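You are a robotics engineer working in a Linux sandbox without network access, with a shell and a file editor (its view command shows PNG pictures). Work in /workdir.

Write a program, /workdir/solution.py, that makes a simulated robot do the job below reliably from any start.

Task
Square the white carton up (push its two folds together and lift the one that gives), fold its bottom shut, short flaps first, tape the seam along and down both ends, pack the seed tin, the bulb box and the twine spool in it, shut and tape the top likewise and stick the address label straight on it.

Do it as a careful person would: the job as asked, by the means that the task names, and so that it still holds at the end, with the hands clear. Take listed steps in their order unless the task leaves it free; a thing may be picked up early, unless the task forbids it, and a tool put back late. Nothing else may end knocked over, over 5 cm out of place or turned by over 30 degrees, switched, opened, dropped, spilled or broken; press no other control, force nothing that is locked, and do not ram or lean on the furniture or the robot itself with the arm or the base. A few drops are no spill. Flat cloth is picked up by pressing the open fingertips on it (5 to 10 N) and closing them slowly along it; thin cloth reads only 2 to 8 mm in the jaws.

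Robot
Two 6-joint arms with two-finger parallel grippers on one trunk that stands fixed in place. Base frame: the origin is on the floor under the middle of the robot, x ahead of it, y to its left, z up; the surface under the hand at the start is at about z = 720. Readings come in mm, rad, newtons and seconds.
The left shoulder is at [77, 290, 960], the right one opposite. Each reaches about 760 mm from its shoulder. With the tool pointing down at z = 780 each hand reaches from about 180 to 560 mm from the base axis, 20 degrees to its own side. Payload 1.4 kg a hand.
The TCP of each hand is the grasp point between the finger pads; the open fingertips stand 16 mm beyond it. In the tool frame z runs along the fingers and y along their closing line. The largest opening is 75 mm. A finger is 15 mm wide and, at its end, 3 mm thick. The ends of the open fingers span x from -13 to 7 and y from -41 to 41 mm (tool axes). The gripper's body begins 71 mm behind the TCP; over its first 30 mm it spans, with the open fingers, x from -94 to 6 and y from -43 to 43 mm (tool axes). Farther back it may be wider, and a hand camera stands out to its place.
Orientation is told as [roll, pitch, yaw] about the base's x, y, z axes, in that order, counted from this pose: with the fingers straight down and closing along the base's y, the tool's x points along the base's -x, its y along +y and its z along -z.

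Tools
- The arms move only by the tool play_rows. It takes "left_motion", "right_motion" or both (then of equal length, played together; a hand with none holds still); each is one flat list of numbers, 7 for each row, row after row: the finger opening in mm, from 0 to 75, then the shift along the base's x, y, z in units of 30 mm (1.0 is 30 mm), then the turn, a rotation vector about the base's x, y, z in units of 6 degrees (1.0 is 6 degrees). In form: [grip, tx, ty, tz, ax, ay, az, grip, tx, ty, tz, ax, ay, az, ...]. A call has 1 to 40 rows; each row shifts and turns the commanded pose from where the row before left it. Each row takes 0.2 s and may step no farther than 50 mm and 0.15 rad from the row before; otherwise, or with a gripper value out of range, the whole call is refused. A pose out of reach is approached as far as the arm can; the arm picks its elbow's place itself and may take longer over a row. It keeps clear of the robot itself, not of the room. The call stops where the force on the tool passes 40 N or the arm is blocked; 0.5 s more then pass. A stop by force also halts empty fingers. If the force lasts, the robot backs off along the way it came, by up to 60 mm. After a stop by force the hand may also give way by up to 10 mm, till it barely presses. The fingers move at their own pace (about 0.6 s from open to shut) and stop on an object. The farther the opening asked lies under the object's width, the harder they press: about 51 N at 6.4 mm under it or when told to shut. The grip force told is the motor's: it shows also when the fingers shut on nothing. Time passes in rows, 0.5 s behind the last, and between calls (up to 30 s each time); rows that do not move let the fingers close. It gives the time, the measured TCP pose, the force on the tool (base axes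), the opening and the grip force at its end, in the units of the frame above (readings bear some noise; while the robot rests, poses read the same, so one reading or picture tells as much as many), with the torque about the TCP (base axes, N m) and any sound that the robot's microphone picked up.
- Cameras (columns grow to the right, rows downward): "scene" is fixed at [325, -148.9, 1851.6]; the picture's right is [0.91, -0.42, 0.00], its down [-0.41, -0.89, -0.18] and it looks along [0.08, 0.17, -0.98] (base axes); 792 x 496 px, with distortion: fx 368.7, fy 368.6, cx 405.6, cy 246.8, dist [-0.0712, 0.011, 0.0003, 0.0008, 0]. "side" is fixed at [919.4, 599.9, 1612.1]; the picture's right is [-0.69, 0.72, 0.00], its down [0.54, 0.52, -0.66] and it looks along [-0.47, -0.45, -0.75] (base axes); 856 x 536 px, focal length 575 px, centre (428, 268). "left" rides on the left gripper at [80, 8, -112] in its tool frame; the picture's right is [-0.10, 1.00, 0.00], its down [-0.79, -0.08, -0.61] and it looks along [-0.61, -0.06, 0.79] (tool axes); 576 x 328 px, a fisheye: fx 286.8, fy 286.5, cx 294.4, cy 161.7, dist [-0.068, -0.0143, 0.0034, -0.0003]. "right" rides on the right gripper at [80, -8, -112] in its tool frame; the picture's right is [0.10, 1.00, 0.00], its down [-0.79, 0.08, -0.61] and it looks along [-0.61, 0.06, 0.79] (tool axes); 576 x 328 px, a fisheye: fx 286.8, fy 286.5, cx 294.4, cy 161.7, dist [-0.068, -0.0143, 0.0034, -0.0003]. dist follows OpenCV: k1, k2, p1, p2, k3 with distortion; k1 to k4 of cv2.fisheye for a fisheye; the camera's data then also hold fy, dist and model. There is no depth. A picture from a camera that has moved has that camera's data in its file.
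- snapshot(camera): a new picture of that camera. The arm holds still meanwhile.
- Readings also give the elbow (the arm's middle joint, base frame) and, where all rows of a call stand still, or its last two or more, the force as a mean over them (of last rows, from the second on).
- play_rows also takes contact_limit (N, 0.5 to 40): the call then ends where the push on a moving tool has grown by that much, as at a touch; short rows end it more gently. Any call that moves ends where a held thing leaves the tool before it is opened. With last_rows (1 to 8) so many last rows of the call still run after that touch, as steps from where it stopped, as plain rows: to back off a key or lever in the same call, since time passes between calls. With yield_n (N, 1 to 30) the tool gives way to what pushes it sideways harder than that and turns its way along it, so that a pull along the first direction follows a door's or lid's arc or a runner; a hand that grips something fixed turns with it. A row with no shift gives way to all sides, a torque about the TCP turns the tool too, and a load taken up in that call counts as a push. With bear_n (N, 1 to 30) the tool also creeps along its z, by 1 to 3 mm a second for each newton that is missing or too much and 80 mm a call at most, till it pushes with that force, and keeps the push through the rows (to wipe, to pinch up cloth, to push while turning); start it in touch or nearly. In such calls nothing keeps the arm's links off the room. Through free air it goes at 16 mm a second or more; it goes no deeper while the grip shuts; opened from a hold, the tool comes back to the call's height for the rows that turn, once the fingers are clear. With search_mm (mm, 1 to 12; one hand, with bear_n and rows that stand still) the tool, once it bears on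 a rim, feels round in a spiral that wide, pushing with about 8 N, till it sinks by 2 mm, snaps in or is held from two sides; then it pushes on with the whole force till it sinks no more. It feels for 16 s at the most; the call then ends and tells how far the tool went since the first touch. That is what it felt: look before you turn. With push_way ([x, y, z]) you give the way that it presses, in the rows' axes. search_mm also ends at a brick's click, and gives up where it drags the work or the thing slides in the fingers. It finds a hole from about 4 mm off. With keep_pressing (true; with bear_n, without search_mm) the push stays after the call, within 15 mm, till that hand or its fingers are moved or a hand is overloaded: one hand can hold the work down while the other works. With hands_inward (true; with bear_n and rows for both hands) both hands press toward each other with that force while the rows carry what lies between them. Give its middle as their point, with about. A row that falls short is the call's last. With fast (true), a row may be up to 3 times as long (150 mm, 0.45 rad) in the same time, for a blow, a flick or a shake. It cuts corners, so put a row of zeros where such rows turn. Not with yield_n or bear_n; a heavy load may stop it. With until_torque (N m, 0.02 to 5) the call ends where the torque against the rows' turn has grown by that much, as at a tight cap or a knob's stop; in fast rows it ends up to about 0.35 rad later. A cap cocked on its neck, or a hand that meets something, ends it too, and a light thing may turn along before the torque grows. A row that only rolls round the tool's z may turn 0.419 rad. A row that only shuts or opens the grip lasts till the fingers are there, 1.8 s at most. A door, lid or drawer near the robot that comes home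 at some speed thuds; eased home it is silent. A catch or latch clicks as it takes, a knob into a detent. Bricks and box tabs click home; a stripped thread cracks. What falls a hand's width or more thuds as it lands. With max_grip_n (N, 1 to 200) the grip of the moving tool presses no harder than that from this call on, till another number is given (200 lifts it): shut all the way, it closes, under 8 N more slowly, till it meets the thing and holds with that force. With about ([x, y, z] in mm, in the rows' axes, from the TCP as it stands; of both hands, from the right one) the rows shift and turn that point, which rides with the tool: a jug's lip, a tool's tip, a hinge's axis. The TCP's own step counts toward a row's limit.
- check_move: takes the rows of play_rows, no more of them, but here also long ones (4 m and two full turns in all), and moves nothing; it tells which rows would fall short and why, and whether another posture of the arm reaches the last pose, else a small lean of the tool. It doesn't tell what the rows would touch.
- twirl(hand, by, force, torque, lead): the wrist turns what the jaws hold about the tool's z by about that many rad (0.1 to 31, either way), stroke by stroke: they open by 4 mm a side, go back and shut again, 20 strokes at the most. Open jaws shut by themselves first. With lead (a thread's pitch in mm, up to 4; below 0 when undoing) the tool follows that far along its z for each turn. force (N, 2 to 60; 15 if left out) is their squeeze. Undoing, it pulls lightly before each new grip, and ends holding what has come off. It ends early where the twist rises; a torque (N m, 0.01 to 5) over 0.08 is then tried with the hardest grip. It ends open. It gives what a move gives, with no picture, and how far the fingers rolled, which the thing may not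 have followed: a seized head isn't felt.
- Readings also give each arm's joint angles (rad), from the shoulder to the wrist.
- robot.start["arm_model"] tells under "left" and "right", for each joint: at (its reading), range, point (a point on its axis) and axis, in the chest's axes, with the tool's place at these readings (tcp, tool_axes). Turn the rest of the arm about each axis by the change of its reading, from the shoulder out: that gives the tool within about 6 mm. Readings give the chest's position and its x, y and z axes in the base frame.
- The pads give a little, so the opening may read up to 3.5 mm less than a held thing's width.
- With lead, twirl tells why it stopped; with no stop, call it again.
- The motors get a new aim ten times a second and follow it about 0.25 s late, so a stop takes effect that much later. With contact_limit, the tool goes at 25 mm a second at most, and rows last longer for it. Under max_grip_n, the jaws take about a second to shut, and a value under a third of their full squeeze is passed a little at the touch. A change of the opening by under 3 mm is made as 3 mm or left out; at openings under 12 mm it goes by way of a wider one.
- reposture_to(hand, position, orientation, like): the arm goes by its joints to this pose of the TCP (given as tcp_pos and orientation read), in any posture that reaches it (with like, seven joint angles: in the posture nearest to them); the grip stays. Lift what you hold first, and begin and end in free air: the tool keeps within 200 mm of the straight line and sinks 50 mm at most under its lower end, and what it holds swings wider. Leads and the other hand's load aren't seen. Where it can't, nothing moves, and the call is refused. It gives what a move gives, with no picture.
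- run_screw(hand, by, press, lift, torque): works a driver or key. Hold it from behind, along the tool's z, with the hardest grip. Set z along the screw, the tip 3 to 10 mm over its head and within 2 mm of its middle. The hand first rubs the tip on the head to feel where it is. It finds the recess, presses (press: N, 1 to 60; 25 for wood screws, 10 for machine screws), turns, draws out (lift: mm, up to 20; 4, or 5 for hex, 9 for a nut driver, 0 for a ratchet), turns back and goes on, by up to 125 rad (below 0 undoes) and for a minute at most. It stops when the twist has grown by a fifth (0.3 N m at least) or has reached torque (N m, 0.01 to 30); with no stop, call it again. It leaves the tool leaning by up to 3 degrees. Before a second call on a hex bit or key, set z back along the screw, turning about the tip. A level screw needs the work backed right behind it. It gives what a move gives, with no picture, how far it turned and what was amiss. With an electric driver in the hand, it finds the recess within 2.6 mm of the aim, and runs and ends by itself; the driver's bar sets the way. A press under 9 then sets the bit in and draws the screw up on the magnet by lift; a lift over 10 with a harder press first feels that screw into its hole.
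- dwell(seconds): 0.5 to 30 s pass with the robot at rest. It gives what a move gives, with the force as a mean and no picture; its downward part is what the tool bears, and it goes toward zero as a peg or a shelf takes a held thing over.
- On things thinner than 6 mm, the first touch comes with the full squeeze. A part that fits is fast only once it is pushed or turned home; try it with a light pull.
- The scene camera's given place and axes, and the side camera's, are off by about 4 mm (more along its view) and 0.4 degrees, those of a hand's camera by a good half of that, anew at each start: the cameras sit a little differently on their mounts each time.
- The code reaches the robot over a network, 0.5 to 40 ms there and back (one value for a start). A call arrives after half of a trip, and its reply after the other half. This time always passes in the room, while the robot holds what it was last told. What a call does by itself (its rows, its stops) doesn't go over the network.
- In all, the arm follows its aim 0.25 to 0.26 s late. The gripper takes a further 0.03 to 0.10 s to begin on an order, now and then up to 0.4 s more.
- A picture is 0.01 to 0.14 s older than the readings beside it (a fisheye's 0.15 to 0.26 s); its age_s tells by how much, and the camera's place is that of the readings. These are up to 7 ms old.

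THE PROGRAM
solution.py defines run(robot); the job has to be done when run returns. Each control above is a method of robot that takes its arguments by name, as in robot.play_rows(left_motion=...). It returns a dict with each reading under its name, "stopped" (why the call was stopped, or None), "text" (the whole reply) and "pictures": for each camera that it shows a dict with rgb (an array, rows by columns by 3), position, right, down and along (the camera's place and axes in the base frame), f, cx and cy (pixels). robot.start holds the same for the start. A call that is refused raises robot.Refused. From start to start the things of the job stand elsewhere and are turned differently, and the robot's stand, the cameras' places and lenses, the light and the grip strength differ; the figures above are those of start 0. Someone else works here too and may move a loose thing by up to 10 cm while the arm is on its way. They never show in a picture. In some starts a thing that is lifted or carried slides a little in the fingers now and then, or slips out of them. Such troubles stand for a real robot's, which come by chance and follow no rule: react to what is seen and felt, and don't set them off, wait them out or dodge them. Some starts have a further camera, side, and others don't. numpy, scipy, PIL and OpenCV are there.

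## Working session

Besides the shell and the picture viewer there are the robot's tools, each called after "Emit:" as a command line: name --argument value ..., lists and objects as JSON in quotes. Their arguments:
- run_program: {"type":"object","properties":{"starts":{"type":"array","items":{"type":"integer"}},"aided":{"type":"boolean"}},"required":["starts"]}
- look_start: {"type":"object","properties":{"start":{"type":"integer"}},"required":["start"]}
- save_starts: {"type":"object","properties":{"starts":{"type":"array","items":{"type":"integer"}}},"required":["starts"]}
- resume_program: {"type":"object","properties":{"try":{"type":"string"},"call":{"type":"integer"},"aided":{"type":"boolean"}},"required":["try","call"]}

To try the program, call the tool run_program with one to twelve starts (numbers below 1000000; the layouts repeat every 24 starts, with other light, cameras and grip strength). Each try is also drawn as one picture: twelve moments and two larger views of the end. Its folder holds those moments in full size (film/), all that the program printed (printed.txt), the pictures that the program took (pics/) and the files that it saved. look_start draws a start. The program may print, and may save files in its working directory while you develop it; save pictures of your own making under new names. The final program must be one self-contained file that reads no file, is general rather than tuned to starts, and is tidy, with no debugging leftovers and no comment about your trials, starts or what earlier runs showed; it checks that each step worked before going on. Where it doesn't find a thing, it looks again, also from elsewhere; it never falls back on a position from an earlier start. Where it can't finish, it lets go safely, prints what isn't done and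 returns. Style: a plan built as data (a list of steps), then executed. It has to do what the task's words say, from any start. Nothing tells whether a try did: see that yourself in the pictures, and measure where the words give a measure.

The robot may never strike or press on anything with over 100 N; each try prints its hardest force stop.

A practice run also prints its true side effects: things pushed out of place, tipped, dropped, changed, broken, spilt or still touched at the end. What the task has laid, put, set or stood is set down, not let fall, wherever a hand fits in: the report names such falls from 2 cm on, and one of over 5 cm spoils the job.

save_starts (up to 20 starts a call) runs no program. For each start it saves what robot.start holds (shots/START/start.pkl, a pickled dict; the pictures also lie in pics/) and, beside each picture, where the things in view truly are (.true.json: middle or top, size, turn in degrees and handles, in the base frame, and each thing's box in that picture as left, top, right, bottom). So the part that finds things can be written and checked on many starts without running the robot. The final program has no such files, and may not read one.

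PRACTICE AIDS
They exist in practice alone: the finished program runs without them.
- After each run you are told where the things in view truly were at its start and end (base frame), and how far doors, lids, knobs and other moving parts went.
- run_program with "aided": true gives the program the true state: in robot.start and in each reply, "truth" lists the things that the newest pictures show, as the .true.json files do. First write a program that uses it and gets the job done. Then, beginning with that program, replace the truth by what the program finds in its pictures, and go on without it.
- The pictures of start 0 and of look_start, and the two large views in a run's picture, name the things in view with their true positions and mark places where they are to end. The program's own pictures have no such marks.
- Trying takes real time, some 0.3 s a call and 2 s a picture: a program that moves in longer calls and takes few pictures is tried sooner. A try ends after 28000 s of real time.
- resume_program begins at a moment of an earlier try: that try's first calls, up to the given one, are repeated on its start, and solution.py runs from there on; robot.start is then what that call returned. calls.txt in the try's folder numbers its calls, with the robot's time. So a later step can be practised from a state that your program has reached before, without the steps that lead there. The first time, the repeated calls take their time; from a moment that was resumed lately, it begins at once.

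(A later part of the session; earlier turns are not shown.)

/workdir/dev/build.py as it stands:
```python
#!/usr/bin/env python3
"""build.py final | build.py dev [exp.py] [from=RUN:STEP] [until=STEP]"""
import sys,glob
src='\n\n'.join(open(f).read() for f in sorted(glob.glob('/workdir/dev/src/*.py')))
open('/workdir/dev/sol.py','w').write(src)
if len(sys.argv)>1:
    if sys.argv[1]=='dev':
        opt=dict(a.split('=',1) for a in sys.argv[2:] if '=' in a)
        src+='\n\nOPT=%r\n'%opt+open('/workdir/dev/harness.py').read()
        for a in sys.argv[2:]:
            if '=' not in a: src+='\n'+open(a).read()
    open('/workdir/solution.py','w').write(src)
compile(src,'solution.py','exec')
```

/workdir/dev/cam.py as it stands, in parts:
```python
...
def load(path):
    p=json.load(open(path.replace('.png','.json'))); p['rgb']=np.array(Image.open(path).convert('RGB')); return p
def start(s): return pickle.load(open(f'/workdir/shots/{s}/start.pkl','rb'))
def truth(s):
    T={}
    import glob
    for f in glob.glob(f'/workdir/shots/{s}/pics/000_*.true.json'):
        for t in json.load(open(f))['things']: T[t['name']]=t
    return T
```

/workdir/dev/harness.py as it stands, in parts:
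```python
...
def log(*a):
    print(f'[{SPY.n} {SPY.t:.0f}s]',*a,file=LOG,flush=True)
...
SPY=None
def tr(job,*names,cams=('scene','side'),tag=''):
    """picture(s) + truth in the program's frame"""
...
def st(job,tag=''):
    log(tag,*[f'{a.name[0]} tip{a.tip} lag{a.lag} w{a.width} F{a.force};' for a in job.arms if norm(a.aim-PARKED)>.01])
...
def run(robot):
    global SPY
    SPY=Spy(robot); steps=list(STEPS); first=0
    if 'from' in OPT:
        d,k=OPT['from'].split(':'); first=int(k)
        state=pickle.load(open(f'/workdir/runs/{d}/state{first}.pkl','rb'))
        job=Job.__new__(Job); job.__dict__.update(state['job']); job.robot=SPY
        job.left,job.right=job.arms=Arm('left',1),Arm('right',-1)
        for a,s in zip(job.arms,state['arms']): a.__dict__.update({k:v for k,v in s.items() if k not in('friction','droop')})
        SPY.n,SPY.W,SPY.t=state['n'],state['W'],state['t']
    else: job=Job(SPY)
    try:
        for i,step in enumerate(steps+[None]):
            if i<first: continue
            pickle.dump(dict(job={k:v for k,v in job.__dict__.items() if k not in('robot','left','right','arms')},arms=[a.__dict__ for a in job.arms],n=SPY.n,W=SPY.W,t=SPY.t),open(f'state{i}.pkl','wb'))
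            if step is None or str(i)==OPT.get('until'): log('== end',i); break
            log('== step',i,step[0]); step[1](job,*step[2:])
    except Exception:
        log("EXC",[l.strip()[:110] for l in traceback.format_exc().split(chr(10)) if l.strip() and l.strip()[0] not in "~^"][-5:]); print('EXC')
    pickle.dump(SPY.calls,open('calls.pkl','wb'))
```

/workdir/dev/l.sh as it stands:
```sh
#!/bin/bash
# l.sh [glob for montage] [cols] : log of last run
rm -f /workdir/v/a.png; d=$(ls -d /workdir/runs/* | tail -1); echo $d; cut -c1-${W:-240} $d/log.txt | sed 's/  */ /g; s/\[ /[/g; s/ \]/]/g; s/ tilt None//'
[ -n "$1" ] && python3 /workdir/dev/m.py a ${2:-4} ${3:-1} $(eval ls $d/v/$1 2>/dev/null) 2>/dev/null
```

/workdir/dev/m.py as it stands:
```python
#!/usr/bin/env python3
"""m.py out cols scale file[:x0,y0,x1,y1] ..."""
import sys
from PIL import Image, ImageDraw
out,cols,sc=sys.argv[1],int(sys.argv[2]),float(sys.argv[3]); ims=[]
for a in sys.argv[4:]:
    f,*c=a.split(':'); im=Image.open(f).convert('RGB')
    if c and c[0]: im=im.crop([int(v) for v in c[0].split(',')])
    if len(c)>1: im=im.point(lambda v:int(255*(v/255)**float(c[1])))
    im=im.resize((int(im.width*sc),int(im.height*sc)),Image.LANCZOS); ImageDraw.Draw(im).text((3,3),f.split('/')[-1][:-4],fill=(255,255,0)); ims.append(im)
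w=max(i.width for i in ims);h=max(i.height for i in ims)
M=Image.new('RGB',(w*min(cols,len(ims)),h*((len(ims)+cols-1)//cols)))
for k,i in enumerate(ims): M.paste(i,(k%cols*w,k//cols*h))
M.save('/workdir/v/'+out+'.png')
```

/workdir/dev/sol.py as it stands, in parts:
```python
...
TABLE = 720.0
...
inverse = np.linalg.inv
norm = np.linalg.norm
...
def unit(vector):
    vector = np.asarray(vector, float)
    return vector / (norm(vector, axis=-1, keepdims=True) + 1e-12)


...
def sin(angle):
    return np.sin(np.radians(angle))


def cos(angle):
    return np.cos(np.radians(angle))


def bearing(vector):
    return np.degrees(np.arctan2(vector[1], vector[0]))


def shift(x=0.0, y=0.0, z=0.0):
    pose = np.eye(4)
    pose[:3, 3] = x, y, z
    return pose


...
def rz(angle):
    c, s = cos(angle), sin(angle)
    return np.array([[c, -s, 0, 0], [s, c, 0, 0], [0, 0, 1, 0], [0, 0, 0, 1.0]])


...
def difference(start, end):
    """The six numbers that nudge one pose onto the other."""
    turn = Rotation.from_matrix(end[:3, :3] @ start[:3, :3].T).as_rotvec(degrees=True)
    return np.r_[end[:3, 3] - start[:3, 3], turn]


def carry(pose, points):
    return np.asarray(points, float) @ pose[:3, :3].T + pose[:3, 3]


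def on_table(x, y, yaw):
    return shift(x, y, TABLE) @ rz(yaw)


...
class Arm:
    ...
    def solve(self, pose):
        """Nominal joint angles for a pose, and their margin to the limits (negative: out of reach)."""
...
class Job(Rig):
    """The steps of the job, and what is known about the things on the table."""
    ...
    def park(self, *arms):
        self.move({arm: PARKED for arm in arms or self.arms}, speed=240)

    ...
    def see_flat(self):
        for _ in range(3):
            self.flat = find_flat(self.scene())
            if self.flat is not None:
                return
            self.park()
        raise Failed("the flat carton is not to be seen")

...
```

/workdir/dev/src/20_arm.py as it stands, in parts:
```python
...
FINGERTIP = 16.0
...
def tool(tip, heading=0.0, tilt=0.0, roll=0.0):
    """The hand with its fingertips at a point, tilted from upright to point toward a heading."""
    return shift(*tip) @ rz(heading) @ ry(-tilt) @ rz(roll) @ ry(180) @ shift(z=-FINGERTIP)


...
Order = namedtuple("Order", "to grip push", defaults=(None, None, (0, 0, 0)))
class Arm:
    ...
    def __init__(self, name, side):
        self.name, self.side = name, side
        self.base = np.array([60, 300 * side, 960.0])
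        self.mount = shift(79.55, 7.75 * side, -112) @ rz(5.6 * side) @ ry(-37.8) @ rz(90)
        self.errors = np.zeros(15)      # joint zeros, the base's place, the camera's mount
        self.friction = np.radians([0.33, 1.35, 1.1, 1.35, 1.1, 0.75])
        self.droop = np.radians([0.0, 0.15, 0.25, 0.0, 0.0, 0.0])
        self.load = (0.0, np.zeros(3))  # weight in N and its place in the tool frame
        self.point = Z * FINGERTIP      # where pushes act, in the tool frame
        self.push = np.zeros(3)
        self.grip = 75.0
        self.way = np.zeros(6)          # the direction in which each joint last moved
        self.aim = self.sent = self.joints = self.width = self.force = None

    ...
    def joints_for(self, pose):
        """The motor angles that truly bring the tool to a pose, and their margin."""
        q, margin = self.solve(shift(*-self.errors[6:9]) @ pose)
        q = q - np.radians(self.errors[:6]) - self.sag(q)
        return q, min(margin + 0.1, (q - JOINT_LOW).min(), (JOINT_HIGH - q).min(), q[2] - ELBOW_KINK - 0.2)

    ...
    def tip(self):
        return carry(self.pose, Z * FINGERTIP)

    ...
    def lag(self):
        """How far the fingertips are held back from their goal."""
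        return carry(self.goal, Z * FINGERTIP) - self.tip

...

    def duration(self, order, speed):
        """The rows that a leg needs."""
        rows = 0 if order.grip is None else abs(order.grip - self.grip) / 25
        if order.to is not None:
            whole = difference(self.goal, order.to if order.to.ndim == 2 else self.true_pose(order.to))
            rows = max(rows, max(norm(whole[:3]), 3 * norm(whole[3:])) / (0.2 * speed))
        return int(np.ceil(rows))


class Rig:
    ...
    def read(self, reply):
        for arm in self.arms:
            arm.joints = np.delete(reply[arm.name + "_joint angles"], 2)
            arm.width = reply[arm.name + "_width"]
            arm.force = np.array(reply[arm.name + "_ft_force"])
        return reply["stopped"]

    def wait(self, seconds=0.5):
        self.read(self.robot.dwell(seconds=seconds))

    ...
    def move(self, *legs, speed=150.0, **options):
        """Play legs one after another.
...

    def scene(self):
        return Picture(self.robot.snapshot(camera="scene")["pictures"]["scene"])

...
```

```bash
cd /workdir; dev/l.sh
```

```text
/workdir/runs/021_start9
[53 72s] == step 3 square
[64 90s] (25, 90, 0, 25) [-1, '9N:2.0 h4 [173. 14.]', '12N:2.0 h4 [172. 16.]', '16N:7.0 h1 [170. 19.]', 2.0]
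[77 104s] STOP stopped in row 4 (right hand): the arm was blocked (hand on something outside); the commanded pose is now the measured one
[79 106s] EXC ['File "solution.py", line 652, in square', "j.move({L:Order(hl(-188,1),push=-8*Z+(f-2)*ex),R:Order(hr(180,18),push=-f*ex),'rows':4},speed=20); _,a,h=peek(", 'File "solution.py", line 361, in move', 'raise Failed(f"a move was 
```

```bash
cd /workdir
python3 - <<'E'
p='dev/src/20_arm.py'; s=open(p).read()
s=s.replace('''        return reply["stopped"]
''','''        return reply["stopped"] or ("out of reach" if "out of reach" in reply["text"] else None)
''')
s=s.replace('''    def duration(self''','''    def learn(self):
        """Correct the friction figures by what the joints lack of their aim, and set out for the rest."""
        lack = np.clip(self.aim - self.joints, -0.015, 0.015)
        lack *= abs(lack) > 0.0015
        self.friction = np.clip(self.friction + lack * self.way / 2, 0.4 * FRICTION, 1.6 * FRICTION)
        self.droop = np.clip(self.droop - lack * abs(self.way) / 2, -0.012, 0.015)
        self.way = np.where(lack, np.sign(lack), self.way)

    def duration(self''')
s=s.replace('''    def scene(self):''','''    def settle(self, *arms, within=1.2):
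        """Bring hands that hang in free air closer to their goals."""
        for _ in range(4):
            off = [arm for arm in arms if norm(arm.lag) > within]
            if off:
                self.wait()
                for arm in off:
                    arm.learn()
                self.move({arm: Order() for arm in off})

    def scene(self):''')
s=s.replace("self.friction = np.radians([0.33, 1.35, 1.1, 1.35, 1.1, 0.75])","self.friction = FRICTION").replace("LEAD = ","FRICTION = np.radians([0.33, 1.35, 1.1, 1.35, 1.1, 0.75])  # how far each joint stays behind its command\nLEAD = ")
s=s.replace("return carry(self.pose, Z * FINGERTIP)","return carry(self.pose, self.point)").replace("return carry(self.goal, Z * FINGERTIP) - self.tip","return carry(self.goal, self.point) - self.tip")
open(p,'w').write(s)
p='dev/harness.py'; s=open(p).read()
s=s.replace("{k:v for k,v in s.items() if k not in('friction','droop')}","{k:v for k,v in s.items() if k not in('friction','droop') or 'push' in s}")
open(p,'w').write(s)
E
python3 -c "
import pickle;print(pickle.load(open('shots/0/start.pkl','rb')).keys())"
cat > dev/e1.py <<'E'
def loosen(j):
    j.see_flat(); F=j.flat; L,R=j.arms; ex=F[:3,0]
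    def rep(*a): log(*a,carry(inverse(F),L.tip),carry(inverse(F),R.tip),L.force,R.force)
    hl=lambda y,z: F@tool((-55,y,z),90,24,-90); hr=lambda x,z,t=25: F@tool((x,0,z),180,t)
    log(L.joints_for(hl(-124,3)))
    j.move({L:Order(hl(-140,60),0),R:Order(hr(195,60),60)},{L:hl(-135,7.5),R:hr(195,8),'speed':50}); rep('down'); j.settle(L); rep('settled')
    j.move({L:hl(-118,7.5)},speed=15); rep('in')
    j.move({L:Order(hl(-118,4),push=-10*Z),R:Order(hr(193,1),push=-4*Z),'rows':4}); rep('pin'); tr(j,'inside',tag='pin',cams=('side','left'))
    d=F[:3,:3]@unit([-2,-1,0])
    j.move({L:Order(hl(-118,4),push=-12*Z-4*d),R:Order(hr(180,1),push=8*d-3*Z),'rows':6}); rep('press')
    for a,f in ((7,6),(18,5),(32,4)):
        j.move({R:Order(hr(32+150*cos(a),2+150*sin(a),25+a*.2),push=f*d)},speed=30); rep(a); tr(j,'angles','inside',cams=('side',),tag='up')
    j.move({R:shift(*25*ex)@R.goal},{L:hl(-160,80),R:hr(210,100)},speed=60); tr(j,'angles','inside',cams=('side',),tag='free')
def square(j):
    t=SPY.truth['white carton inside']; F=j.flat=SPY.W@shift(*t['top'][:2],TABLE)@rz(t['yaw'])@shift(75,44.3);L,R=j.arms; ex=F[:3,0]
    def rep(*a): log(*a,carry(inverse(F),L.tip),carry(inverse(F),R.tip),R.force)
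    hl=lambda x,z,t=40: F@tool((x,0,z),0,t); hr=lambda x,z,t=45: F@tool((x,0,z),180,t)
    j.move({L:shift(z=80)@L.goal},{L:Order(hl(-195,130),60),R:hr(200,25)},{L:hl(-192,5)},{L:Order(hl(-192,2),push=-6*Z),'rows':3})
    leg=lambda a:{R:hr(22+150*cos(a),150*sin(a)-25),L:Order(hl(-192,3,40+a*.12),push=-6*Z)}
    j.move(*[leg(a) for a in (20,35,50,65)],speed=60); rep(); tr(j,'angles',cams=('side',))
    for a in (80,90,100,110):
        j.move(leg(a),speed=30); rep(a); tr(j,'angles',tag=f'a{a}',cams=('side',))
        j.move({R:shift(*(45*ex))@R.goal},speed=50); j.wait(2); tr(j,'white carton','angles',tag='off',cams=('side',))
    j.move({R:hr(150,200),L:hl(-210,20,45)},{L:hl(-240,200,45)},speed=60); j.park(); j.wait(20); tr(j,'white carton','angles',tag='free')
STEPS=[('begin',Job.begin),('cal',Job.calibrate_arms),('gauge',gauge),('loosen',loosen),('square',square)]
E
python3 dev/build.py dev dev/e1.py from=007_start9:3
```

```text
dict_keys(['stopped', 'text', 'time_s', 'left_tcp_pos', 'left_orientation', 'left_ft_force', 'left_ft_torque', 'left_width', 'left_grip_force', 'left_joint angles', 'left_elbow', 'right_tcp_pos', 'right_orientation', 'right_ft_force', 'right_ft_torque', 'right_width', 'right_grip_force', 'right_joint angles', 'right_elbow', 'chest position', 'chest axes', 'pictures', 'arm_model'])
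```

Emit:
resume_program --try "007_start9" --call 53 --aided true

```text
start 9: the program ran to its end; ended at 77 s after 4 calls; force stops 0; side effects: none; picture: runs/022_start9/film.png
truly, at the start (base frame, mm): white carton middle [463.0, 48.0, 722.0], turned -80.0 degrees; seed tin middle [467.0, -377.0, 734.0], turned -94.0 degrees; white carton inside top [419.0, 40.0, 798.0], turned -80.0 degrees; bulb box middle [556.0, -482.0, 740.0], turned -179.0 degrees; twine spool middle [499.0, 547.0, 740.0], turned 79.0 degrees; address label middle [635.0, -251.0, 795.0], turned -99.0 degrees; red tape gun middle [598.0, 292.0, 749.0], turned 7.0 degrees
truly, at the end (base frame, mm): seed tin middle [467.0, -377.0, 734.0], turned -94.0 degrees; white carton inside top [419.0, 40.0, 798.0], turned -80.0 degrees; bulb box middle [556.0, -482.0, 740.0], turned -179.0 degrees; twine spool middle [499.0, 547.0, 740.0], turned 79.0 degrees; address label middle [635.0, -251.0, 795.0], turned -99.0 degrees; white carton right bottom flap middle [410.0, -144.0, 724.0], turned to -0.0 degrees (shut 90.0, open 0.0); white carton back bottom flap middle [401.0, -115.0, 731.0], turned to 0.0 degrees (shut 90.0, open 0.0); white carton right wall middle [494.0, -130.0, 724.0], turned to 2.0 degrees (shut 90.0, open 0.0); white carton left bottom flap middle [374.0, 63.0, 728.0], turned to 0.0 degrees (shut 90.0, open 0.0); white carton back wall middle [489.0, -100.0, 731.0], turned to 178.0 degrees (shut 90.0, open 0.0); label feeder middle [660.0, -255.0, 757.0], turned -99.0 degrees; white carton left wall middle [458.0, 78.0, 728.0], turned to 2.0 degrees (shut 90.0, open 0.0); white carton front bottom flap middle [376.0, 33.0, 722.0], turned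 to 0.0 degrees (shut 90.0, open 0.0); red tape gun middle [598.0, 292.0, 749.0], turned 7.0 degrees
truly, parts that move: white carton right bottom flap turns from 90 (shut) to 0 (open) degrees: -0 at the start, -0 to -0 on the way, -0 at the end; white carton back bottom flap turns from 90 (shut) to 0 (open) degrees: 0 at the start, 0 to 0 on the way, 0 at the end; white carton right wall turns from 90 (shut) to 0 (open) degrees: 2 at the start, 2 to 2 on the way, 2 at the end; white carton left bottom flap turns from 90 (shut) to 0 (open) degrees: 0 at the start, 0 to 0 on the way, 0 at the end; white carton back wall turns from 90 (shut) to 0 (open) degrees: 178 at the start, 178 to 178 on the way, 178 at the end; white carton left wall turns from 90 (shut) to 0 (open) degrees: 2 at the start, 2 to 2 on the way, 2 at the end; white carton front bottom flap turns from 90 (shut) to 0 (open) degrees: 0 at the start, 0 to 0 on the way, 0 at the end
EXC
```

```bash
cd /workdir; dev/l.sh '{000*left,003*,012*,014*scene}.png'
```

```text
/workdir/runs/022_start9
[53 72s] == step 3 loosen
[54 72s] (array([1. , 0.9, 1.7, 0.4, 1.9, -0.4]), np.float64(1.1016626941446321))
[55 76s] TEXT ["left hand out of reach, approached as far as the arm can: row 9 (row 9: the arm would meet the robot's body; short by 26.0 mm and 0.105 rad)"]
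[57 77s] EXC ['File "solution.py", line 663, in loosen', "j.move({L:Order(hl(-140,60),0),R:Order(hr(195,60),60)},{L:hl(-135,7.5),R:hr(195,8),'speed':50}); rep('down'); ", 'File "solution.py", line 370, in move', 'raise Failed(f"a move was s
```

```bash
cd /workdir; cp dev/e1.py dev/e_loosen.py; cat > dev/e2.py <<'E'
import re
def chk(j,paths):
    k={}
    for a,P in paths.items():
        P=[a.sent]+P; k[a.name+'_motion']=[float(v) for p,q in zip(P,P[1:]) for d in [difference(p,q)] for v in (0,*d[:3]/30,*d[3:]/6)]
    return SPY.r.check_move(**k)['text']
def probe(j):
    L,R=j.arms
    j.move({L:L.solve(tool((430,200,850)))[0],R:R.solve(tool((300,-600,850),-50))[0]},speed=240)
    first=1
    for roll,tilt in((0,0),(-90,0),(-90,25),(0,25)):
      for y in (0,130,260):
        out=[]
        for z in (730,830,930):
            xs=np.arange(440,100,-10); t=chk(j,{L:[tool((x,y,z),0,tilt,roll) for x in xs]})
            if first: log(t); first=0
            m=re.search(r'row (\d+): ([^;)]*)',t); out.append((z,int(xs[int(m[1])-1]),m[2][-12:]) if m else None)
        log(roll,tilt,y,out)
    j.move({L:L.solve(tool((430,250,850)))[0],R:R.solve(tool((430,-250,850)))[0]},speed=240)
    for h,tilt,roll in((0,0,0),(90,0,0),(90,25,0),(90,45,0),(90,25,-90),(90,45,-90),(45,40,0)):
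        ys=np.arange(195,0,-5); t=chk(j,{a:[tool((420,a.side*y,800),-a.side*h,tilt,-a.side*roll) for y in ys] for a in j.arms})
        m=re.search(r'row (\d+): ([^;)]*)',t); log(h,tilt,roll,(int(ys[int(m[1])-1]),m[2]) if m else None)
STEPS=[0,0,0,('probe',probe)]
E
python3 dev/build.py dev dev/e2.py from=007_start9:3
```

```text
(no output)
```

Emit:
resume_program --try "007_start9" --call 53

```text
start 9: the program ran to its end; ended at 80 s after 45 calls; force stops 0; side effects: none; picture: runs/023_start9/film.png
truly, at the start (base frame, mm): white carton middle [463.0, 48.0, 722.0], turned -80.0 degrees; seed tin middle [467.0, -377.0, 734.0], turned -94.0 degrees; white carton inside top [419.0, 40.0, 798.0], turned -80.0 degrees; bulb box middle [556.0, -482.0, 740.0], turned -179.0 degrees; twine spool middle [499.0, 547.0, 740.0], turned 79.0 degrees; address label middle [635.0, -251.0, 795.0], turned -99.0 degrees; red tape gun middle [598.0, 292.0, 749.0], turned 7.0 degrees
truly, at the end (base frame, mm): seed tin middle [467.0, -377.0, 734.0], turned -94.0 degrees; white carton inside top [419.0, 40.0, 798.0], turned -80.0 degrees; bulb box middle [556.0, -482.0, 740.0], turned -179.0 degrees; twine spool middle [499.0, 547.0, 740.0], turned 79.0 degrees; address label middle [635.0, -251.0, 795.0], turned -99.0 degrees; white carton right bottom flap middle [410.0, -144.0, 724.0], turned to -0.0 degrees (shut 90.0, open 0.0); white carton back bottom flap middle [401.0, -115.0, 731.0], turned to 0.0 degrees (shut 90.0, open 0.0); white carton right wall middle [494.0, -130.0, 724.0], turned to 2.0 degrees (shut 90.0, open 0.0); white carton back wall middle [489.0, -100.0, 731.0], turned to 178.0 degrees (shut 90.0, open 0.0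); white carton left wall middle [458.0, 78.0, 728.0], turned to 2.0 degrees (shut 90.0, open 0.0); red tape gun middle [598.0, 292.0, 749.0], turned 7.0 degrees; white carton left top flap middle [542.0, 92.0, 728.0], turned to 0.0 degrees (shut 90.0, open 0.0); white carton left bottom flap middle [374.0, 63.0, 728.0], turned to 0.0 degrees (shut 90.0, open 0.0); white carton back top flap middle [577.0, -85.0, 731.0], turned to 0.0 degrees (shut 90.0, open 0.0); label feeder middle [660.0, -255.0, 757.0], turned -99.0 degrees; white carton front top flap middle [551.0, 63.0, 722.0], turned to 0.0 degrees (shut 90.0, open 0.0)
truly, parts that move: white carton left wall turns from 90 (shut) to 0 (open) degrees: 2 at the start, 2 to 2 on the way, 2 at the end; white carton left bottom flap turns from 90 (shut) to 0 (open) degrees: 0 at the start, 0 to 0 on the way, 0 at the end; white carton left top flap turns from 90 (shut) to 0 (open) degrees: 0 at the start, 0 to 0 on the way, 0 at the end; white carton front bottom flap turns from 90 (shut) to 0 (open) degrees: 0 at the start, 0 to 0 on the way, 0 at the end; white carton front top flap turns from 90 (shut) to 0 (open) degrees: 0 at the start, 0 to 0 on the way, 0 at the end; white carton back wall turns from 90 (shut) to 0 (open) degrees: 178 at the start, 178 to 178 on the way, 178 at the end; white carton back bottom flap turns from 90 (shut) to 0 (open) degrees: 0 at the start, 0 to 0 on the way, 0 at the end; white carton back top flap turns from 90 (shut) to 0 (open) degrees: 0 at the start, 0 to 0 on the way, 0 at the end
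```

```bash
cd /workdir; W=400 dev/l.sh
```

```text
/workdir/runs/023_start9
[53 72s] == step 3 probe
[54 75s] left hand would fall short: row 20, 21, 22, 23, 24, 25, 26, 27, 28, 29, 30, 31, 32, 33, 34 (row 20: the arm would meet the robot's body; short by 8.0 mm and 0.0 rad; no clear posture reaches the last pose from here)
[54 75s] 0 0 0 [(730, 250, "robot's body"), (830, 160, "robot's body"), (930, 440, 'the shoulder')]
[54 75s] 0 0 130 [(730, 250, "robot's body"), (830, 160, "robot's body"), None]
[54 75s] 0 0 260 [(730, 250, "robot's body"), (830, 210, "robot's body"), (930, 130, "robot's body")]
[54 75s] -90 0 0 [(730, 220, "robot's body"), (830, 200, "robot's body"), (930, 440, 'the shoulder')]
[54 75s] -90 0 130 [(730, 220, "robot's body"), (830, 200, "robot's body"), None]
[54 75s] -90 0 260 [(730, 220, "robot's body"), (830, 200, "robot's body"), (930, 160, "robot's body")]
[54 75s] -90 25 0 [(730, 250, "robot's body"), (830, 230, "robot's body"), None]
[54 75s] -90 25 130 [(730, 250, "robot's body"), (830, 230, "robot's body"), None]
[54 75s] -90 25 260 [(730, 250, "robot's body"), (830, 230, "robot's body"), (930, 200, "robot's body")]
[54 75s] 0 25 0 [(730, 310, "robot's body"), (830, 180, "robot's body"), (930, 130, "robot's body")]
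[54 75s] 0 25 130 [(730, 310, "robot's body"), (830, 180, "robot's body"), None]
[54 75s] 0 25 260 [(730, 310, "robot's body"), (830, 250, "robot's body"), (930, 230, "robot's body")]
[55 80s] 0 0 0 (70, 'the arm would meet the other arm')
[55 80s] 90 0 0 None
[55 80s] 90 25 0 None
[55 80s] 90 45 0 None
[55 80s] 90 25 -90 None
[55 80s] 90 45 -90 None
[55 80s] 45 40 0 None
[55 80s] == end 4
```

```bash
cd /workdir
cp dev/e_loosen.py dev/e1.py; sed -i 's/j.move({L:Order(hl(-140,60),0),R:Order(hr(195,60),60)}/j.move({L:Order(L.joints_for(hl(-140,140))[0],0),R:Order(R.joints_for(hr(195,120))[0],60)},{L:hl(-140,30),R:hr(195,30)}/' dev/e1.py; python3 dev/build.py dev dev/e1.py from=007_start9:3
```

```text
(no output)
```

Emit:
resume_program --try "007_start9" --call 53 --aided true

```text
start 9: the program ran to its end; ended at 169 s after 47 calls; force stops 0; side effects: none; picture: runs/024_start9/film.png
truly, at the start (base frame, mm): white carton middle [463.0, 48.0, 722.0], turned -80.0 degrees; seed tin middle [467.0, -377.0, 734.0], turned -94.0 degrees; white carton inside top [419.0, 40.0, 798.0], turned -80.0 degrees; bulb box middle [556.0, -482.0, 740.0], turned -179.0 degrees; twine spool middle [499.0, 547.0, 740.0], turned 79.0 degrees; address label middle [635.0, -251.0, 795.0], turned -99.0 degrees; red tape gun middle [598.0, 292.0, 749.0], turned 7.0 degrees
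truly, at the end (base frame, mm): white carton middle [446.0, 61.0, 722.0], turned -73.0 degrees; seed tin middle [467.0, -377.0, 734.0], turned -94.0 degrees; white carton inside top [404.0, 48.0, 799.0], turned -73.0 degrees; bulb box middle [556.0, -482.0, 740.0], turned -179.0 degrees; twine spool middle [499.0, 547.0, 740.0], turned 79.0 degrees; address label middle [635.0, -251.0, 795.0], turned -99.0 degrees
truly, parts that move: white carton front bottom flap turns from 90 (shut) to 0 (open) degrees: 0 at the start, -3.7 to 0 on the way, -0.1 at the end; white carton left bottom flap turns from 90 (shut) to 0 (open) degrees: 0 at the start, 0 to 2.1 on the way, 0 at the end; white carton right wall turns from 90 (shut) to 0 (open) degrees: 2 at the start, 2 to 2 on the way, 2 at the end; white carton back wall turns from 90 (shut) to 0 (open) degrees: 178 at the start, 178 to 178 on the way, 178 at the end; white carton right bottom flap turns from 90 (shut) to 0 (open) degrees: -0 at the start, -0.1 to -0 on the way, -0.1 at the end; white carton back bottom flap turns from 90 (shut) to 0 (open) degrees: 0 at the start, 0 to 0.5 on the way, 0.5 at the end; white carton left wall turns from 90 (shut) to 0 (open) degrees: 2 at the start, 2 to 2 on the way, 2 at the end; white carton back top flap turns from 90 (shut) to 0 (open) degrees: 0 at the start, -0.5 to 0 on the way, -0.5 at the end
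```

```bash
cd /workdir; dev/l.sh '{000*left,003*,012*,014*scene}.png'
```

```text
/workdir/runs/024_start9
[53 72s] == step 3 loosen
[54 72s] (array([1. , 0.9, 1.7, 0.4, 1.9, -0.4]), np.float64(1.1016626941446321))
[55 80s] down [-54.5 -138.2 8.8] [193.7 1.6 11.] [-2.9 4.3 2.2] [1.7 0.3 2.3]
[59 83s] settled [-55.8 -135.4 7.7] [193.3 2. 9.9] [-2.4 4.8 1.8] [0.8 0.4 1.7]
[60 85s] in [-57.3 -120.9 8.1] [193.3 1.5 9.1] [-1.7 4.6 1.5] [0.6 -0.4 2.2]
[61 86s] pin [-56.4 -123.3 1.9] [192.4 -3. -1.1] [-3.7 2.6 11.9] [1.1 -1.4 6.6]
[63 86s] #0 pin | inside [409.9 43.3 805.] yaw -81.0 
[64 88s] press [-55.4 -122.9 2.] [185.9 -4.6 1.3] [-7.8 7.7 14.6] [7.5 -9.4 2.8]
[65 90s] 7 [-55.4 -123.2 0.5] [184.3 -8. 19.] [-5.1 6.2 12.4] [2.7 -5.4 -2.4]
[66 90s] #1 up bw=178 fb=-2.8 lw=2 | inside [401.9 44.3 811.] yaw -81.0 
[67 92s] 18 [-56.1 -126.3 -2.3] [178.7 -12.5 43.6] [-5. 6.2 12.6] [2.6 -5.4 -1.8]
[68 92s] #2 up bw=178 fb=-3.4 lb=0.8 lw=2 | inside [386.9 45.3 816.] yaw -80.0 
[69 94s] 32 [-54.3 -134.9 -10.3] [158.1 -13.4 79.9] [-6.1 4.3 10.7] [0.5 -3.6 -2.1]
[70 94s] #3 up bw=178 fb=-3.6 lb=2.1 lw=2 rw=2 | inside [357.9 52.4 813.] yaw -75.0 
[72 97s] #4 free bw=178 lt=-0.6 lw=2 rw=2 | inside [397.9 49.3 799.] yaw -73.0 
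[72 97s] == step 4 square
[74 106s] [-198.3 -4.2 4.2] [86.5 0.7 107.7] [8.5 0.4 -0.2]
[75 106s] #5 bw=178 lt=-0.6 lw=2 rw=2
[76 108s] 80 [-198.4 -4.6 4.2] [49.5 0.2 118.] [7.8 0.6 -0.8]
[77 108s] #6 a80 bw=178 lt=-0.6 lw=2 rw=2
[80 113s] #7 off bw=178 lt=-0.6 lw=2 rw=2 | white carton [439.9 62.3 722.] yaw -73.0 tilt 0 [720.0, 724.0]
[81 116s] 90 [-198.5 -4.7 4.4] [22.7 -0. 119.7] [7. 1.2 -0.9]
[82 116s] #8 a90 bw=178 lt=-0.6 lw=2 rw=2
[85 120s] #9 off bw=178 lt=-0.6 lw=2 rw=2 | white carton [439.9 62.3 722.] yaw -73.0 tilt 0 [720.0, 724.0]
[86 124s] 100 [-198.9 -4.7 4.3] [-3.5 0.1 116.8] [8. 2. -0.7]
[87 124s] #10 a100 bw=178 lt=-0.6 lw=2 rw=2
[90 128s] #11 off bw=178 lt=-0.6 lw=2 rw=2 | white carton [439.9 62.3 722.] yaw -73.0 tilt 0 [720.0, 724.0]
[91 131s] 110 [-198.9 -4.4 4.4] [-28.4 -0.4 112.9] [3.1 -0.2 1.]
[92 131s] #12 a110 bw=178 lt=-0.6 lw=2 rw=2
[95 136s] #13 off bw=178 lt=-0.6 lw=2 rw=2 | white carton [439.9 62.3 722.] yaw -73.0 tilt 0 [720.0, 724.0]
[100 169s] #14 free | white carton [439.9 62.3 722.] yaw -73.0 tilt 0 [720.0, 724.0]
[100 169s] == end 5
```

```bash
cd /workdir; python3 - <<'E'
p='dev/e1.py'; s=open(p).read()
s='''def drag(j):
  for N in (4,7):
    j.see_flat(); F=j.flat; G=on_table(520,25,-90); log('flat',F[:2,3],bearing(F[:,0]))
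    if norm((G-F)[:2,3])<8: break
    spot={a:carry(inverse(F),F[:3,3]+[0,a.side*100,8]) for a in j.arms}
    way={a:unit(carry(G,spot[a])-carry(F,spot[a])) for a in j.arms}
    def hands(F,z,f=0,g=0): return {a:Order(tool(carry(F,spot[a])+z*Z,-a.side*28,20),0,-f*Z+g*way[a]) for a in j.arms}
    j.move({a:Order(a.joints_for(o.to)[0],0) for a,o in hands(F,120).items()},hands(F,15),{**hands(F,0,N),'speed':20}); st(j,'press')
    j.move({**hands(F,0,N,N*.5),'rows':2},hands(G,0,N,N*.5),speed=40); st(j,'dragged');tr(j,'inside',tag='drag',cams=('side',))
    j.move(hands(G,0),hands(G,100)); j.park()
'''+s.replace("('loosen',loosen)","('drag',drag),('loosen',loosen)")
open(p,'w').write(s)
E
python3 dev/build.py dev dev/e1.py from=007_start9:3 until=5
```

```text
(no output)
```

Emit:
resume_program --try "007_start9" --call 53 --aided true

```text
start 9: the program ran to its end; ended at 119 s after 28 calls; force stops 0; side effects: none; picture: runs/025_start9/film.png
truly, at the start (base frame, mm): white carton middle [463.0, 48.0, 722.0], turned -80.0 degrees; seed tin middle [467.0, -377.0, 734.0], turned -94.0 degrees; white carton inside top [419.0, 40.0, 798.0], turned -80.0 degrees; bulb box middle [556.0, -482.0, 740.0], turned -179.0 degrees; twine spool middle [499.0, 547.0, 740.0], turned 79.0 degrees; address label middle [635.0, -251.0, 795.0], turned -99.0 degrees; red tape gun middle [598.0, 292.0, 749.0], turned 7.0 degrees
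truly, at the end (base frame, mm): white carton middle [535.0, 93.0, 722.0], turned -92.0 degrees; seed tin middle [467.0, -377.0, 734.0], turned -94.0 degrees; white carton inside top [491.0, 95.0, 799.0], turned -92.0 degrees; bulb box middle [556.0, -482.0, 740.0], turned -179.0 degrees; twine spool middle [499.0, 547.0, 740.0], turned 79.0 degrees; address label middle [635.0, -251.0, 795.0], turned -99.0 degrees; white carton front bottom flap middle [446.0, 96.0, 722.0], turned to -0.0 degrees (shut 90.0, open 0.0); white carton left bottom flap middle [451.0, 126.0, 728.0], turned to 0.0 degrees (shut 90.0, open 0.0); white carton right wall middle [529.0, -87.0, 724.0], turned to 2.0 degrees (shut 90.0, open 0.0); white carton back bottom flap middle [441.0, -54.0, 731.0], turned to 0.0 degrees (shut 90.0, open 0.0); label feeder middle [660.0, -255.0, 757.0], turned -99.0 degrees; white carton back wall middle [530.0, -57.0, 731.0], turned to 178.0 degrees (shut 90.0, open 0.0); white carton right bottom flap middle [444.0, -84.0, 724.0], turned to -0.0 degrees (shut 90.0, open 0.0); white carton right top flap middle [614.0, -90.0, 724.0], turned to -0.0 degrees (shut 90.0, open 0.0); white carton back top flap middle [619.0, -60.0, 731.0], turned to 0.0 degrees (shut 90.0, open 0.0); white carton left wall middle [536.0, 123.0, 728.0], turned to 2.0 degrees (shut 90.0, open 0.0)
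truly, parts that move: white carton left wall turns from 90 (shut) to 0 (open) degrees: 2 at the start, 2 to 5.8 on the way, 2 at the end; white carton right wall turns from 90 (shut) to 0 (open) degrees: 2 at the start, 2 to 2 on the way, 2 at the end; white carton back wall turns from 90 (shut) to 0 (open) degrees: 178 at the start, 174.2 to 178 on the way, 178 at the end; white carton right bottom flap turns from 90 (shut) to 0 (open) degrees: -0 at the start, -0 to -0 on the way, -0 at the end; white carton back bottom flap turns from 90 (shut) to 0 (open) degrees: 0 at the start, 0 to 0 on the way, 0 at the end; white carton left top flap turns from 90 (shut) to 0 (open) degrees: 0 at the start, 0 to 0 on the way, 0 at the end; white carton left bottom flap turns from 90 (shut) to 0 (open) degrees: 0 at the start, 0 to 0 on the way, 0 at the end; white carton front top flap turns from 90 (shut) to 0 (open) degrees: 0 at the start, 0 to 0 on the way, 0 at the end
```

```bash
cd /workdir; dev/l.sh '*{pin_left,up_side}.png'
```

```text
/workdir/runs/025_start9
[53 72s] == step 3 drag
[54 72s] flat [469.5 -24.9] -80.05986508679635
[55 80s] press l tip[459.6 68.9 730.3] lag[9.9 6.1 -2.3] w0.0 F[-0.6 0.6 7.5]; r tip[464.1 -125.2 730.8] lag[5.2 0.1 -2.9] w0.0 F[-0.5 -0.1 10.9];
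[56 83s] dragged l tip[538.1 120.9 728.1] lag[-0.8 2.6 -0.1] w0.0 F[-8.5 1.1 2.7]; r tip[503.2 -72.1 731.8] lag[-0.6 -1.6 -3.9] w0.0 F[-6.8 -4.7 5.2];
[57 83s] #0 drag | inside [479.9 95.2 798.] yaw -91.0 
[60 90s] flat [521.8 19.] -91.03634808238587
[60 90s] == step 4 loosen
[61 90s] (array([0.8, 0.8, 1.9, 0.2, 1.8, -0.8]), np.float64(1.1291341897065106))
[62 99s] down [-53. -135.1 9.4] [192.7 0.7 11.] [-3.8 2.4 2.] [-0.3 0.7 2.2]
[68 105s] settled [-54. -135. 7.7] [193. -0.9 8.3] [-3.6 1.9 1.9] [-2.4 0.4 3.]
[69 107s] in [-54.4 -120.7 7.8] [193. -0.9 8.3] [-4.4 3. 1.2] [-2.5 0.2 2.1]
[70 108s] pin [-53.2 -122.6 2.5] [193. -4.8 -1.] [-4.1 2. 13.] [-3. 0.2 7.]
[72 108s] #1 pin | inside [484.9 95.2 799.] yaw -92.0 
[73 110s] press [-50.9 -123.3 2.5] [181.5 -7.5 0.6] [-7.1 6.4 15.9] [-3.3 -9.5 5.3]
[74 112s] 7 [-50.9 -123.3 2.5] [180.5 -8.6 13.2] [-6.4 7.1 17.9] [2. -4.5 -2.9]
[75 112s] #2 up bw=174.2 lw=5.8 | inside [483.9 95.2 799.] yaw -92.0 
[76 114s] 18 [-50.7 -123. 2.2] [151.2 -21.3 46.7] [-7. 6.3 16.1] [0. -0.1 -2.1]
[77 114s] #3 up bw=178 lw=2 rw=2 | inside [484.9 96.2 799.] yaw -92.0 
[78 116s] 32 [-50.7 -123. 2.2] [141.4 -17. 79.1] [-6.7 5.1 16.5] [-0.1 -1.2 -3.2]
[79 116s] #4 up bw=178 lw=2 rw=2 | inside [484.9 96.2 799.] yaw -92.0 
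[81 119s] #5 free bw=178 lw=2 rw=2 | inside [484.9 96.2 799.] yaw -92.0 
[81 119s] == end 5
```

```bash
cd /workdir
python3 - <<'E'
p='dev/e1.py'; s=open(p).read()
s=s.replace("90,24,-90)","90,32,-90)").replace("push=-12*Z-4*d),R:Order(hr(180,1),push=8*d-3*Z)","push=-16*Z-9*d),R:Order(hr(180,1),push=14*d-4*Z)").replace("unit([-2,-1,0])","unit([-3,-1,0])")
s=s.replace("((7,6),(18,5),(32,4))","((7,14),(18,12),(32,8),(50,5))").replace("25+a*.2","25+min(a*.6,18)")
open(p,'w').write(s)
E
python3 dev/build.py dev dev/e1.py from=025_start9:4
```

```text
(no output)
```

Emit:
resume_program --try "025_start9" --call 60 --aided true

```text
start 9: the program ran to its end; ended at 189 s after 47 calls; force stops 0; side effects: none; picture: runs/026_start9/film.png
truly, at the start (base frame, mm): white carton middle [463.0, 48.0, 722.0], turned -80.0 degrees; seed tin middle [467.0, -377.0, 734.0], turned -94.0 degrees; white carton inside top [419.0, 40.0, 798.0], turned -80.0 degrees; bulb box middle [556.0, -482.0, 740.0], turned -179.0 degrees; twine spool middle [499.0, 547.0, 740.0], turned 79.0 degrees; address label middle [635.0, -251.0, 795.0], turned -99.0 degrees; red tape gun middle [598.0, 292.0, 749.0], turned 7.0 degrees
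truly, at the end (base frame, mm): white carton middle [539.0, 99.0, 722.0], turned -86.0 degrees; seed tin middle [467.0, -377.0, 734.0], turned -94.0 degrees; white carton inside top [495.0, 96.0, 798.0], turned -86.0 degrees; bulb box middle [556.0, -482.0, 740.0], turned -179.0 degrees; twine spool middle [499.0, 547.0, 740.0], turned 79.0 degrees; address label middle [635.0, -251.0, 795.0], turned -99.0 degrees
truly, parts that move: white carton left wall turns from 90 (shut) to 0 (open) degrees: 2 at the start, 2 to 50.8 on the way, 11.2 at the end; white carton right wall turns from 90 (shut) to 0 (open) degrees: 2 at the start, 2 to 50.8 on the way, 11.2 at the end; white carton back wall turns from 90 (shut) to 0 (open) degrees: 178 at the start, 129.2 to 178 on the way, 168.8 at the end; white carton right bottom flap turns from 90 (shut) to 0 (open) degrees: -0 at the start, -0.3 to -0 on the way, -0.3 at the end; white carton back bottom flap turns from 90 (shut) to 0 (open) degrees: 0 at the start, -1.9 to 0 on the way, -1.2 at the end; white carton left top flap turns from 90 (shut) to 0 (open) degrees: 0 at the start, 0 to 0 on the way, 0 at the end; white carton left bottom flap turns from 90 (shut) to 0 (open) degrees: 0 at the start, 0 to 0.1 on the way, 0.1 at the end; white carton front top flap turns from 90 (shut) to 0 (open) degrees: 0 at the start, 0 to 0.1 on the way, 0.1 at the end
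```

```bash
cd /workdir; dev/l.sh '{004*,013*,015*}.png' | tail -n +7 | sed -E 's/(bw|rw)=[0-9.]+ ?//g' | cut -c1-120
```

```text
[66 103s] pin [-55.4 -121.8 2.6] [194.2 -4.3 -0.6] [-3.6 2.8 15.2] [-0.7 -0.9 6.]
[68 103s] #0 pin | inside [483.9 95.2 799.] yaw -92.0 
[69 105s] press [-51.7 -123.5 2.3] [179. -7.9 0.8] [-8.1 10.4 21.3] [-0.7 -15.2 7.]
[70 107s] 7 [-48.5 -119.4 2.4] [167.8 -24.8 10.8] [-4.7 9.5 19.2] [7.3 -10.6 -2.1]
[71 107s] #1 up bb=-1.9 lw=5.3 | inside [487.9 102.2 799.] yaw -88.0 
[72 108s] 18 [-47.9 -118.3 2.9] [161.9 -23.8 41.9] [-5.1 9. 16.8] [5.4 -9.1 -1.2]
[73 108s] #2 up bb=-1.5 lw=17.7 | inside [487.9 102.2 799.] yaw -87.0 
[74 110s] 32 [-47.8 -118.1 2.4] [144.9 -20.1 79.7] [-4.8 10.4 16.8] [-0.8 -5.7 -2.1]
[75 110s] #3 up bb=-1.4 lw=33.8 | inside [488.9 103.2 798.] yaw -87.0 
[76 112s] 50 [-45.2 -115.9 3.] [118.2 -15.3 112.9] [-6.2 7.3 16.6] [1.3 -3.2 -3.9]
[77 112s] #4 up bb=-1.4 lw=50.8 | inside [489.9 102.2 799.] yaw -86.0 
[79 116s] #5 free bb=-1.2 lw=13.6 | inside [487.9 90.2 799.] yaw -85.0 
[79 116s] == step 5 square
[81 126s] [-191.1 -3.5 1.4] [85.6 0.2 105.5] [-1.3 -0.8 -2.3]
[82 126s] #6 bb=-1.2 lw=11.2 
[83 128s] 80 [-190.2 -4.5 2.1] [49.1 3.3 123.1] [-7.7 -2. 0.3]
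[84 128s] #7 a80 bb=-1.2 lw=11.2 
[87 133s] #8 off bb=-1.2 lw=11.2 | white carton [532.9 100.2 722.] yaw -86.0 tilt 0 [720.0, 723.0]
[88 136s] 90 [-188.8 -5.4 3.8] [21.9 3.1 130.] [-9.6 -3.2 -1.]
[89 136s] #9 a90 bb=-1.2 lw=11.2 
[92 140s] #10 off bb=-1.2 lw=11.2 | white carton [532.9 100.2 722.] yaw -86.0 tilt 0 [720.0, 723.0]
[93 144s] 100 [-188. -5.4 4.5] [-4.6 2.5 127.4] [-9.2 -2.9 -0.2]
[94 144s] #11 a100 bb=-1.2 lw=11.2 
[97 148s] #12 off bb=-1.2 lw=11.2 | white carton [532.9 100.2 722.] yaw -86.0 tilt 0 [720.0, 723.0]
[98 151s] 110 [-188. -5.2 5.9] [-31.3 9.2 124.7] [-10.5 -4.2 -0.1]
[99 151s] #13 a110 bb=-1.2 lw=11.2 
[102 156s] #14 off bb=-1.2 lw=11.2 | white carton [532.9 100.2 722.] yaw -86.0 tilt 0 [720.0, 723.0]
[107 189s] #15 free | white carton [532.9 100.2 722.] yaw -86.0 tilt 0 [720.0, 723.0]
[107 189s] == end 6
```

```bash
cd /workdir; python3 - <<'E'
p='dev/e1.py'; s=open(p).read()
a=s.index("    for a,f in ((7,14)"); b=s.index("def square")
s=s[:a]+'''    leg=lambda a,f:{R:Order(hr(32+(150-max(0,a-45)*.3)*cos(a),2+(150-max(0,a-45)*.3)*sin(a),np.interp(a,[0,30,90,140],[25,43,50,25])),push=f*d)}
    j.move(*[leg(a,f) for a,f in ((7,14),(18,12),(32,8),(50,5),(65,3))],speed=40)
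    for a,hold in ((80,0),(90,0),(90,25),(105,0),(120,0),(135,0)):
        j.move(leg(a-10,2),leg(a,2),speed=40); log(a,carry(inverse(F),R.tip),R.force); tr(j,'angles',tag=f'a{a}',cams=('side',))
        if hold: j.wait(hold)
        j.move(leg(a-25,0),speed=50); j.wait(2); tr(j,'angles',tag='off',cams=('side',))
    j.move({R:hr(190,130,45)},speed=50);tr(j,'angles',tag='off',cams=('side',)); j.wait(20); tr(j,'white carton','angles',tag='free')
'''+s[b:]
open(p,'w').write(s)
E
python3 dev/build.py dev dev/e1.py from=025_start9:4 until=5
```

```text
(no output)
```

Emit:
resume_program --try "025_start9" --call 60 --aided true

```text
start 9: the program ran to its end; ended at 215 s after 52 calls; force stops 0; side effects: gc carton front bottom is still touched; picture: runs/027_start9/film.png
truly, at the start (base frame, mm): white carton middle [463.0, 48.0, 722.0], turned -80.0 degrees; seed tin middle [467.0, -377.0, 734.0], turned -94.0 degrees; white carton inside top [419.0, 40.0, 798.0], turned -80.0 degrees; bulb box middle [556.0, -482.0, 740.0], turned -179.0 degrees; twine spool middle [499.0, 547.0, 740.0], turned 79.0 degrees; address label middle [635.0, -251.0, 795.0], turned -99.0 degrees; red tape gun middle [598.0, 292.0, 749.0], turned 7.0 degrees
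truly, at the end (base frame, mm): white carton middle [544.0, 97.0, 722.0], turned -82.0 degrees; seed tin middle [467.0, -377.0, 734.0], turned -94.0 degrees; white carton inside top [500.0, 90.0, 799.0], turned -82.0 degrees; bulb box middle [556.0, -482.0, 740.0], turned -179.0 degrees; twine spool middle [499.0, 547.0, 740.0], turned 79.0 degrees; address label middle [635.0, -251.0, 795.0], turned -99.0 degrees; white carton front bottom flap middle [456.0, 84.0, 722.0], turned to -0.0 degrees (shut 90.0, open 0.0); white carton left bottom flap middle [455.0, 115.0, 738.0], turned to 0.1 degrees (shut 90.0, open 0.0); white carton back bottom flap middle [478.0, -63.0, 750.0], turned to 0.9 degrees (shut 90.0, open 0.0); white carton left wall middle [539.0, 128.0, 738.0], turned to 9.7 degrees (shut 90.0, open 0.0); white carton right bottom flap middle [486.0, -93.0, 734.0], turned to -0.1 degrees (shut 90.0, open 0.0); white carton right wall middle [570.0, -81.0, 734.0], turned to 9.7 degrees (shut 90.0, open 0.0); white carton back wall middle [566.0, -50.0, 751.0], turned to 170.3 degrees (shut 90.0, open 0.0); label feeder middle [660.0, -255.0, 757.0], turned -99.0 degrees; white carton right top flap middle [654.0, -68.0, 734.0], turned to -0.0 degrees (shut 90.0, open 0.0); white carton back top flap middle [654.0, -37.0, 751.0], turned to 0.0 degrees (shut 90.0, open 0.0)
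truly, parts that move: white carton front bottom flap turns from 90 (shut) to 0 (open) degrees: 0 at the start, -0.1 to 0 on the way, -0 at the end; white carton left bottom flap turns from 90 (shut) to 0 (open) degrees: 0 at the start, 0 to 0.1 on the way, 0.1 at the end; white carton right wall turns from 90 (shut) to 0 (open) degrees: 2 at the start, 2 to 9.7 on the way, 9.7 at the end; white carton back wall turns from 90 (shut) to 0 (open) degrees: 178 at the start, 170.3 to 178 on the way, 170.3 at the end; white carton right top flap turns from 90 (shut) to 0 (open) degrees: -0 at the start, -0 to -0 on the way, -0 at the end; white carton right bottom flap turns from 90 (shut) to 0 (open) degrees: -0 at the start, -0.1 to -0 on the way, -0.1 at the end; white carton back bottom flap turns from 90 (shut) to 0 (open) degrees: 0 at the start, 0 to 0.9 on the way, 0.9 at the end; white carton left wall turns from 90 (shut) to 0 (open) degrees: 2 at the start, 2 to 9.7 on the way, 9.7 at the end
```

```bash
cd /workdir; dev/l.sh '{003*,011*,014*}.png' | tail -n +10 | sed -E 's/(bw|rw)=[0-9.]+ ?//g' | cut -c1-120
```

```text
[77 118s] 80 [45.9 -5.6 141.6] [-6.3 -1.9 -0.4]
[78 118s] #1 a80 bb=0.9 lw=9.7 
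[81 123s] #2 off bb=0.9 lw=9.7 
[82 126s] 90 [22.4 -3. 145.7] [-8.5 -2.5 0.2]
[83 126s] #3 a90 bb=0.9 lw=9.7 
[86 131s] #4 off bb=0.9 lw=9.7 
[87 134s] 90 [24.2 -2.8 145.6] [-8.3 -2.4 0.9]
[88 134s] #5 a90 bb=0.9 lw=9.7 
[92 164s] #6 off bb=0.9 lw=9.7 
[93 168s] 105 [-12.3 -4.4 137.8] [-8.4 -4. -0.9]
[94 168s] #7 a105 bb=0.9 lw=9.7 
[97 173s] #8 off bb=0.9 lw=9.7 
[98 176s] 120 [-43. -4.2 120.7] [-6.6 -3.7 -0.4]
[99 176s] #9 a120 bb=0.9 lw=9.7 
[102 181s] #10 off bb=0.9 lw=9.7 
[103 184s] 135 [-63.2 -11.2 97.8] [-6. -5.1 0.9]
[104 184s] #11 a135 bb=0.9 lw=9.7 
[107 189s] #12 off bb=0.9 lw=9.7 
[109 194s] #13 off bb=0.9 lw=9.7 
[112 214s] #14 free bb=0.9 lw=9.7 | white carton [537.9 98.2 722.] yaw -82.0 tilt 0 [720.0, 724.0]
[112 214s] == end 5
```

```bash
cd /workdir
python3 - <<'E'
p='dev/e1.py'; s=open(p).read()
s=s.replace("tool((-55,y,z)","tool((-70,y,z)").replace("hr=lambda x,z,t=25: F@tool((x,0,z),180,t)\n    log","hr=lambda x,z,t=43: F@tool((x,0,z),180,t)\n    log").replace("unit([-3,-1,0])","unit([-1,0,0])").replace("push=-16*Z-9*d),R:Order(hr(180,1),push=14*d-4*Z)","push=-18*Z-3*d),R:Order(hr(180,2),push=8*d-3*Z)")
s=s.replace("[25,43,50,25]","[43,48,52,25]").replace("((7,14),(18,12),(32,8),(50,5),(65,3))","((7,7),(18,7),(32,6),(50,4),(65,3))").replace("tr(j,'angles',tag=f'a{a}',cams=('side',))\n        if hold","T=tr(j,'angles',tag=f'a{a}',cams=('side',))\n        if SPY.truth['white carton left wall']['now']<30: return\n        if hold")
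open(p,'w').write(s)
E
python3 dev/build.py dev dev/e1.py from=025_start9:4 until=5
```

```text
(no output)
```

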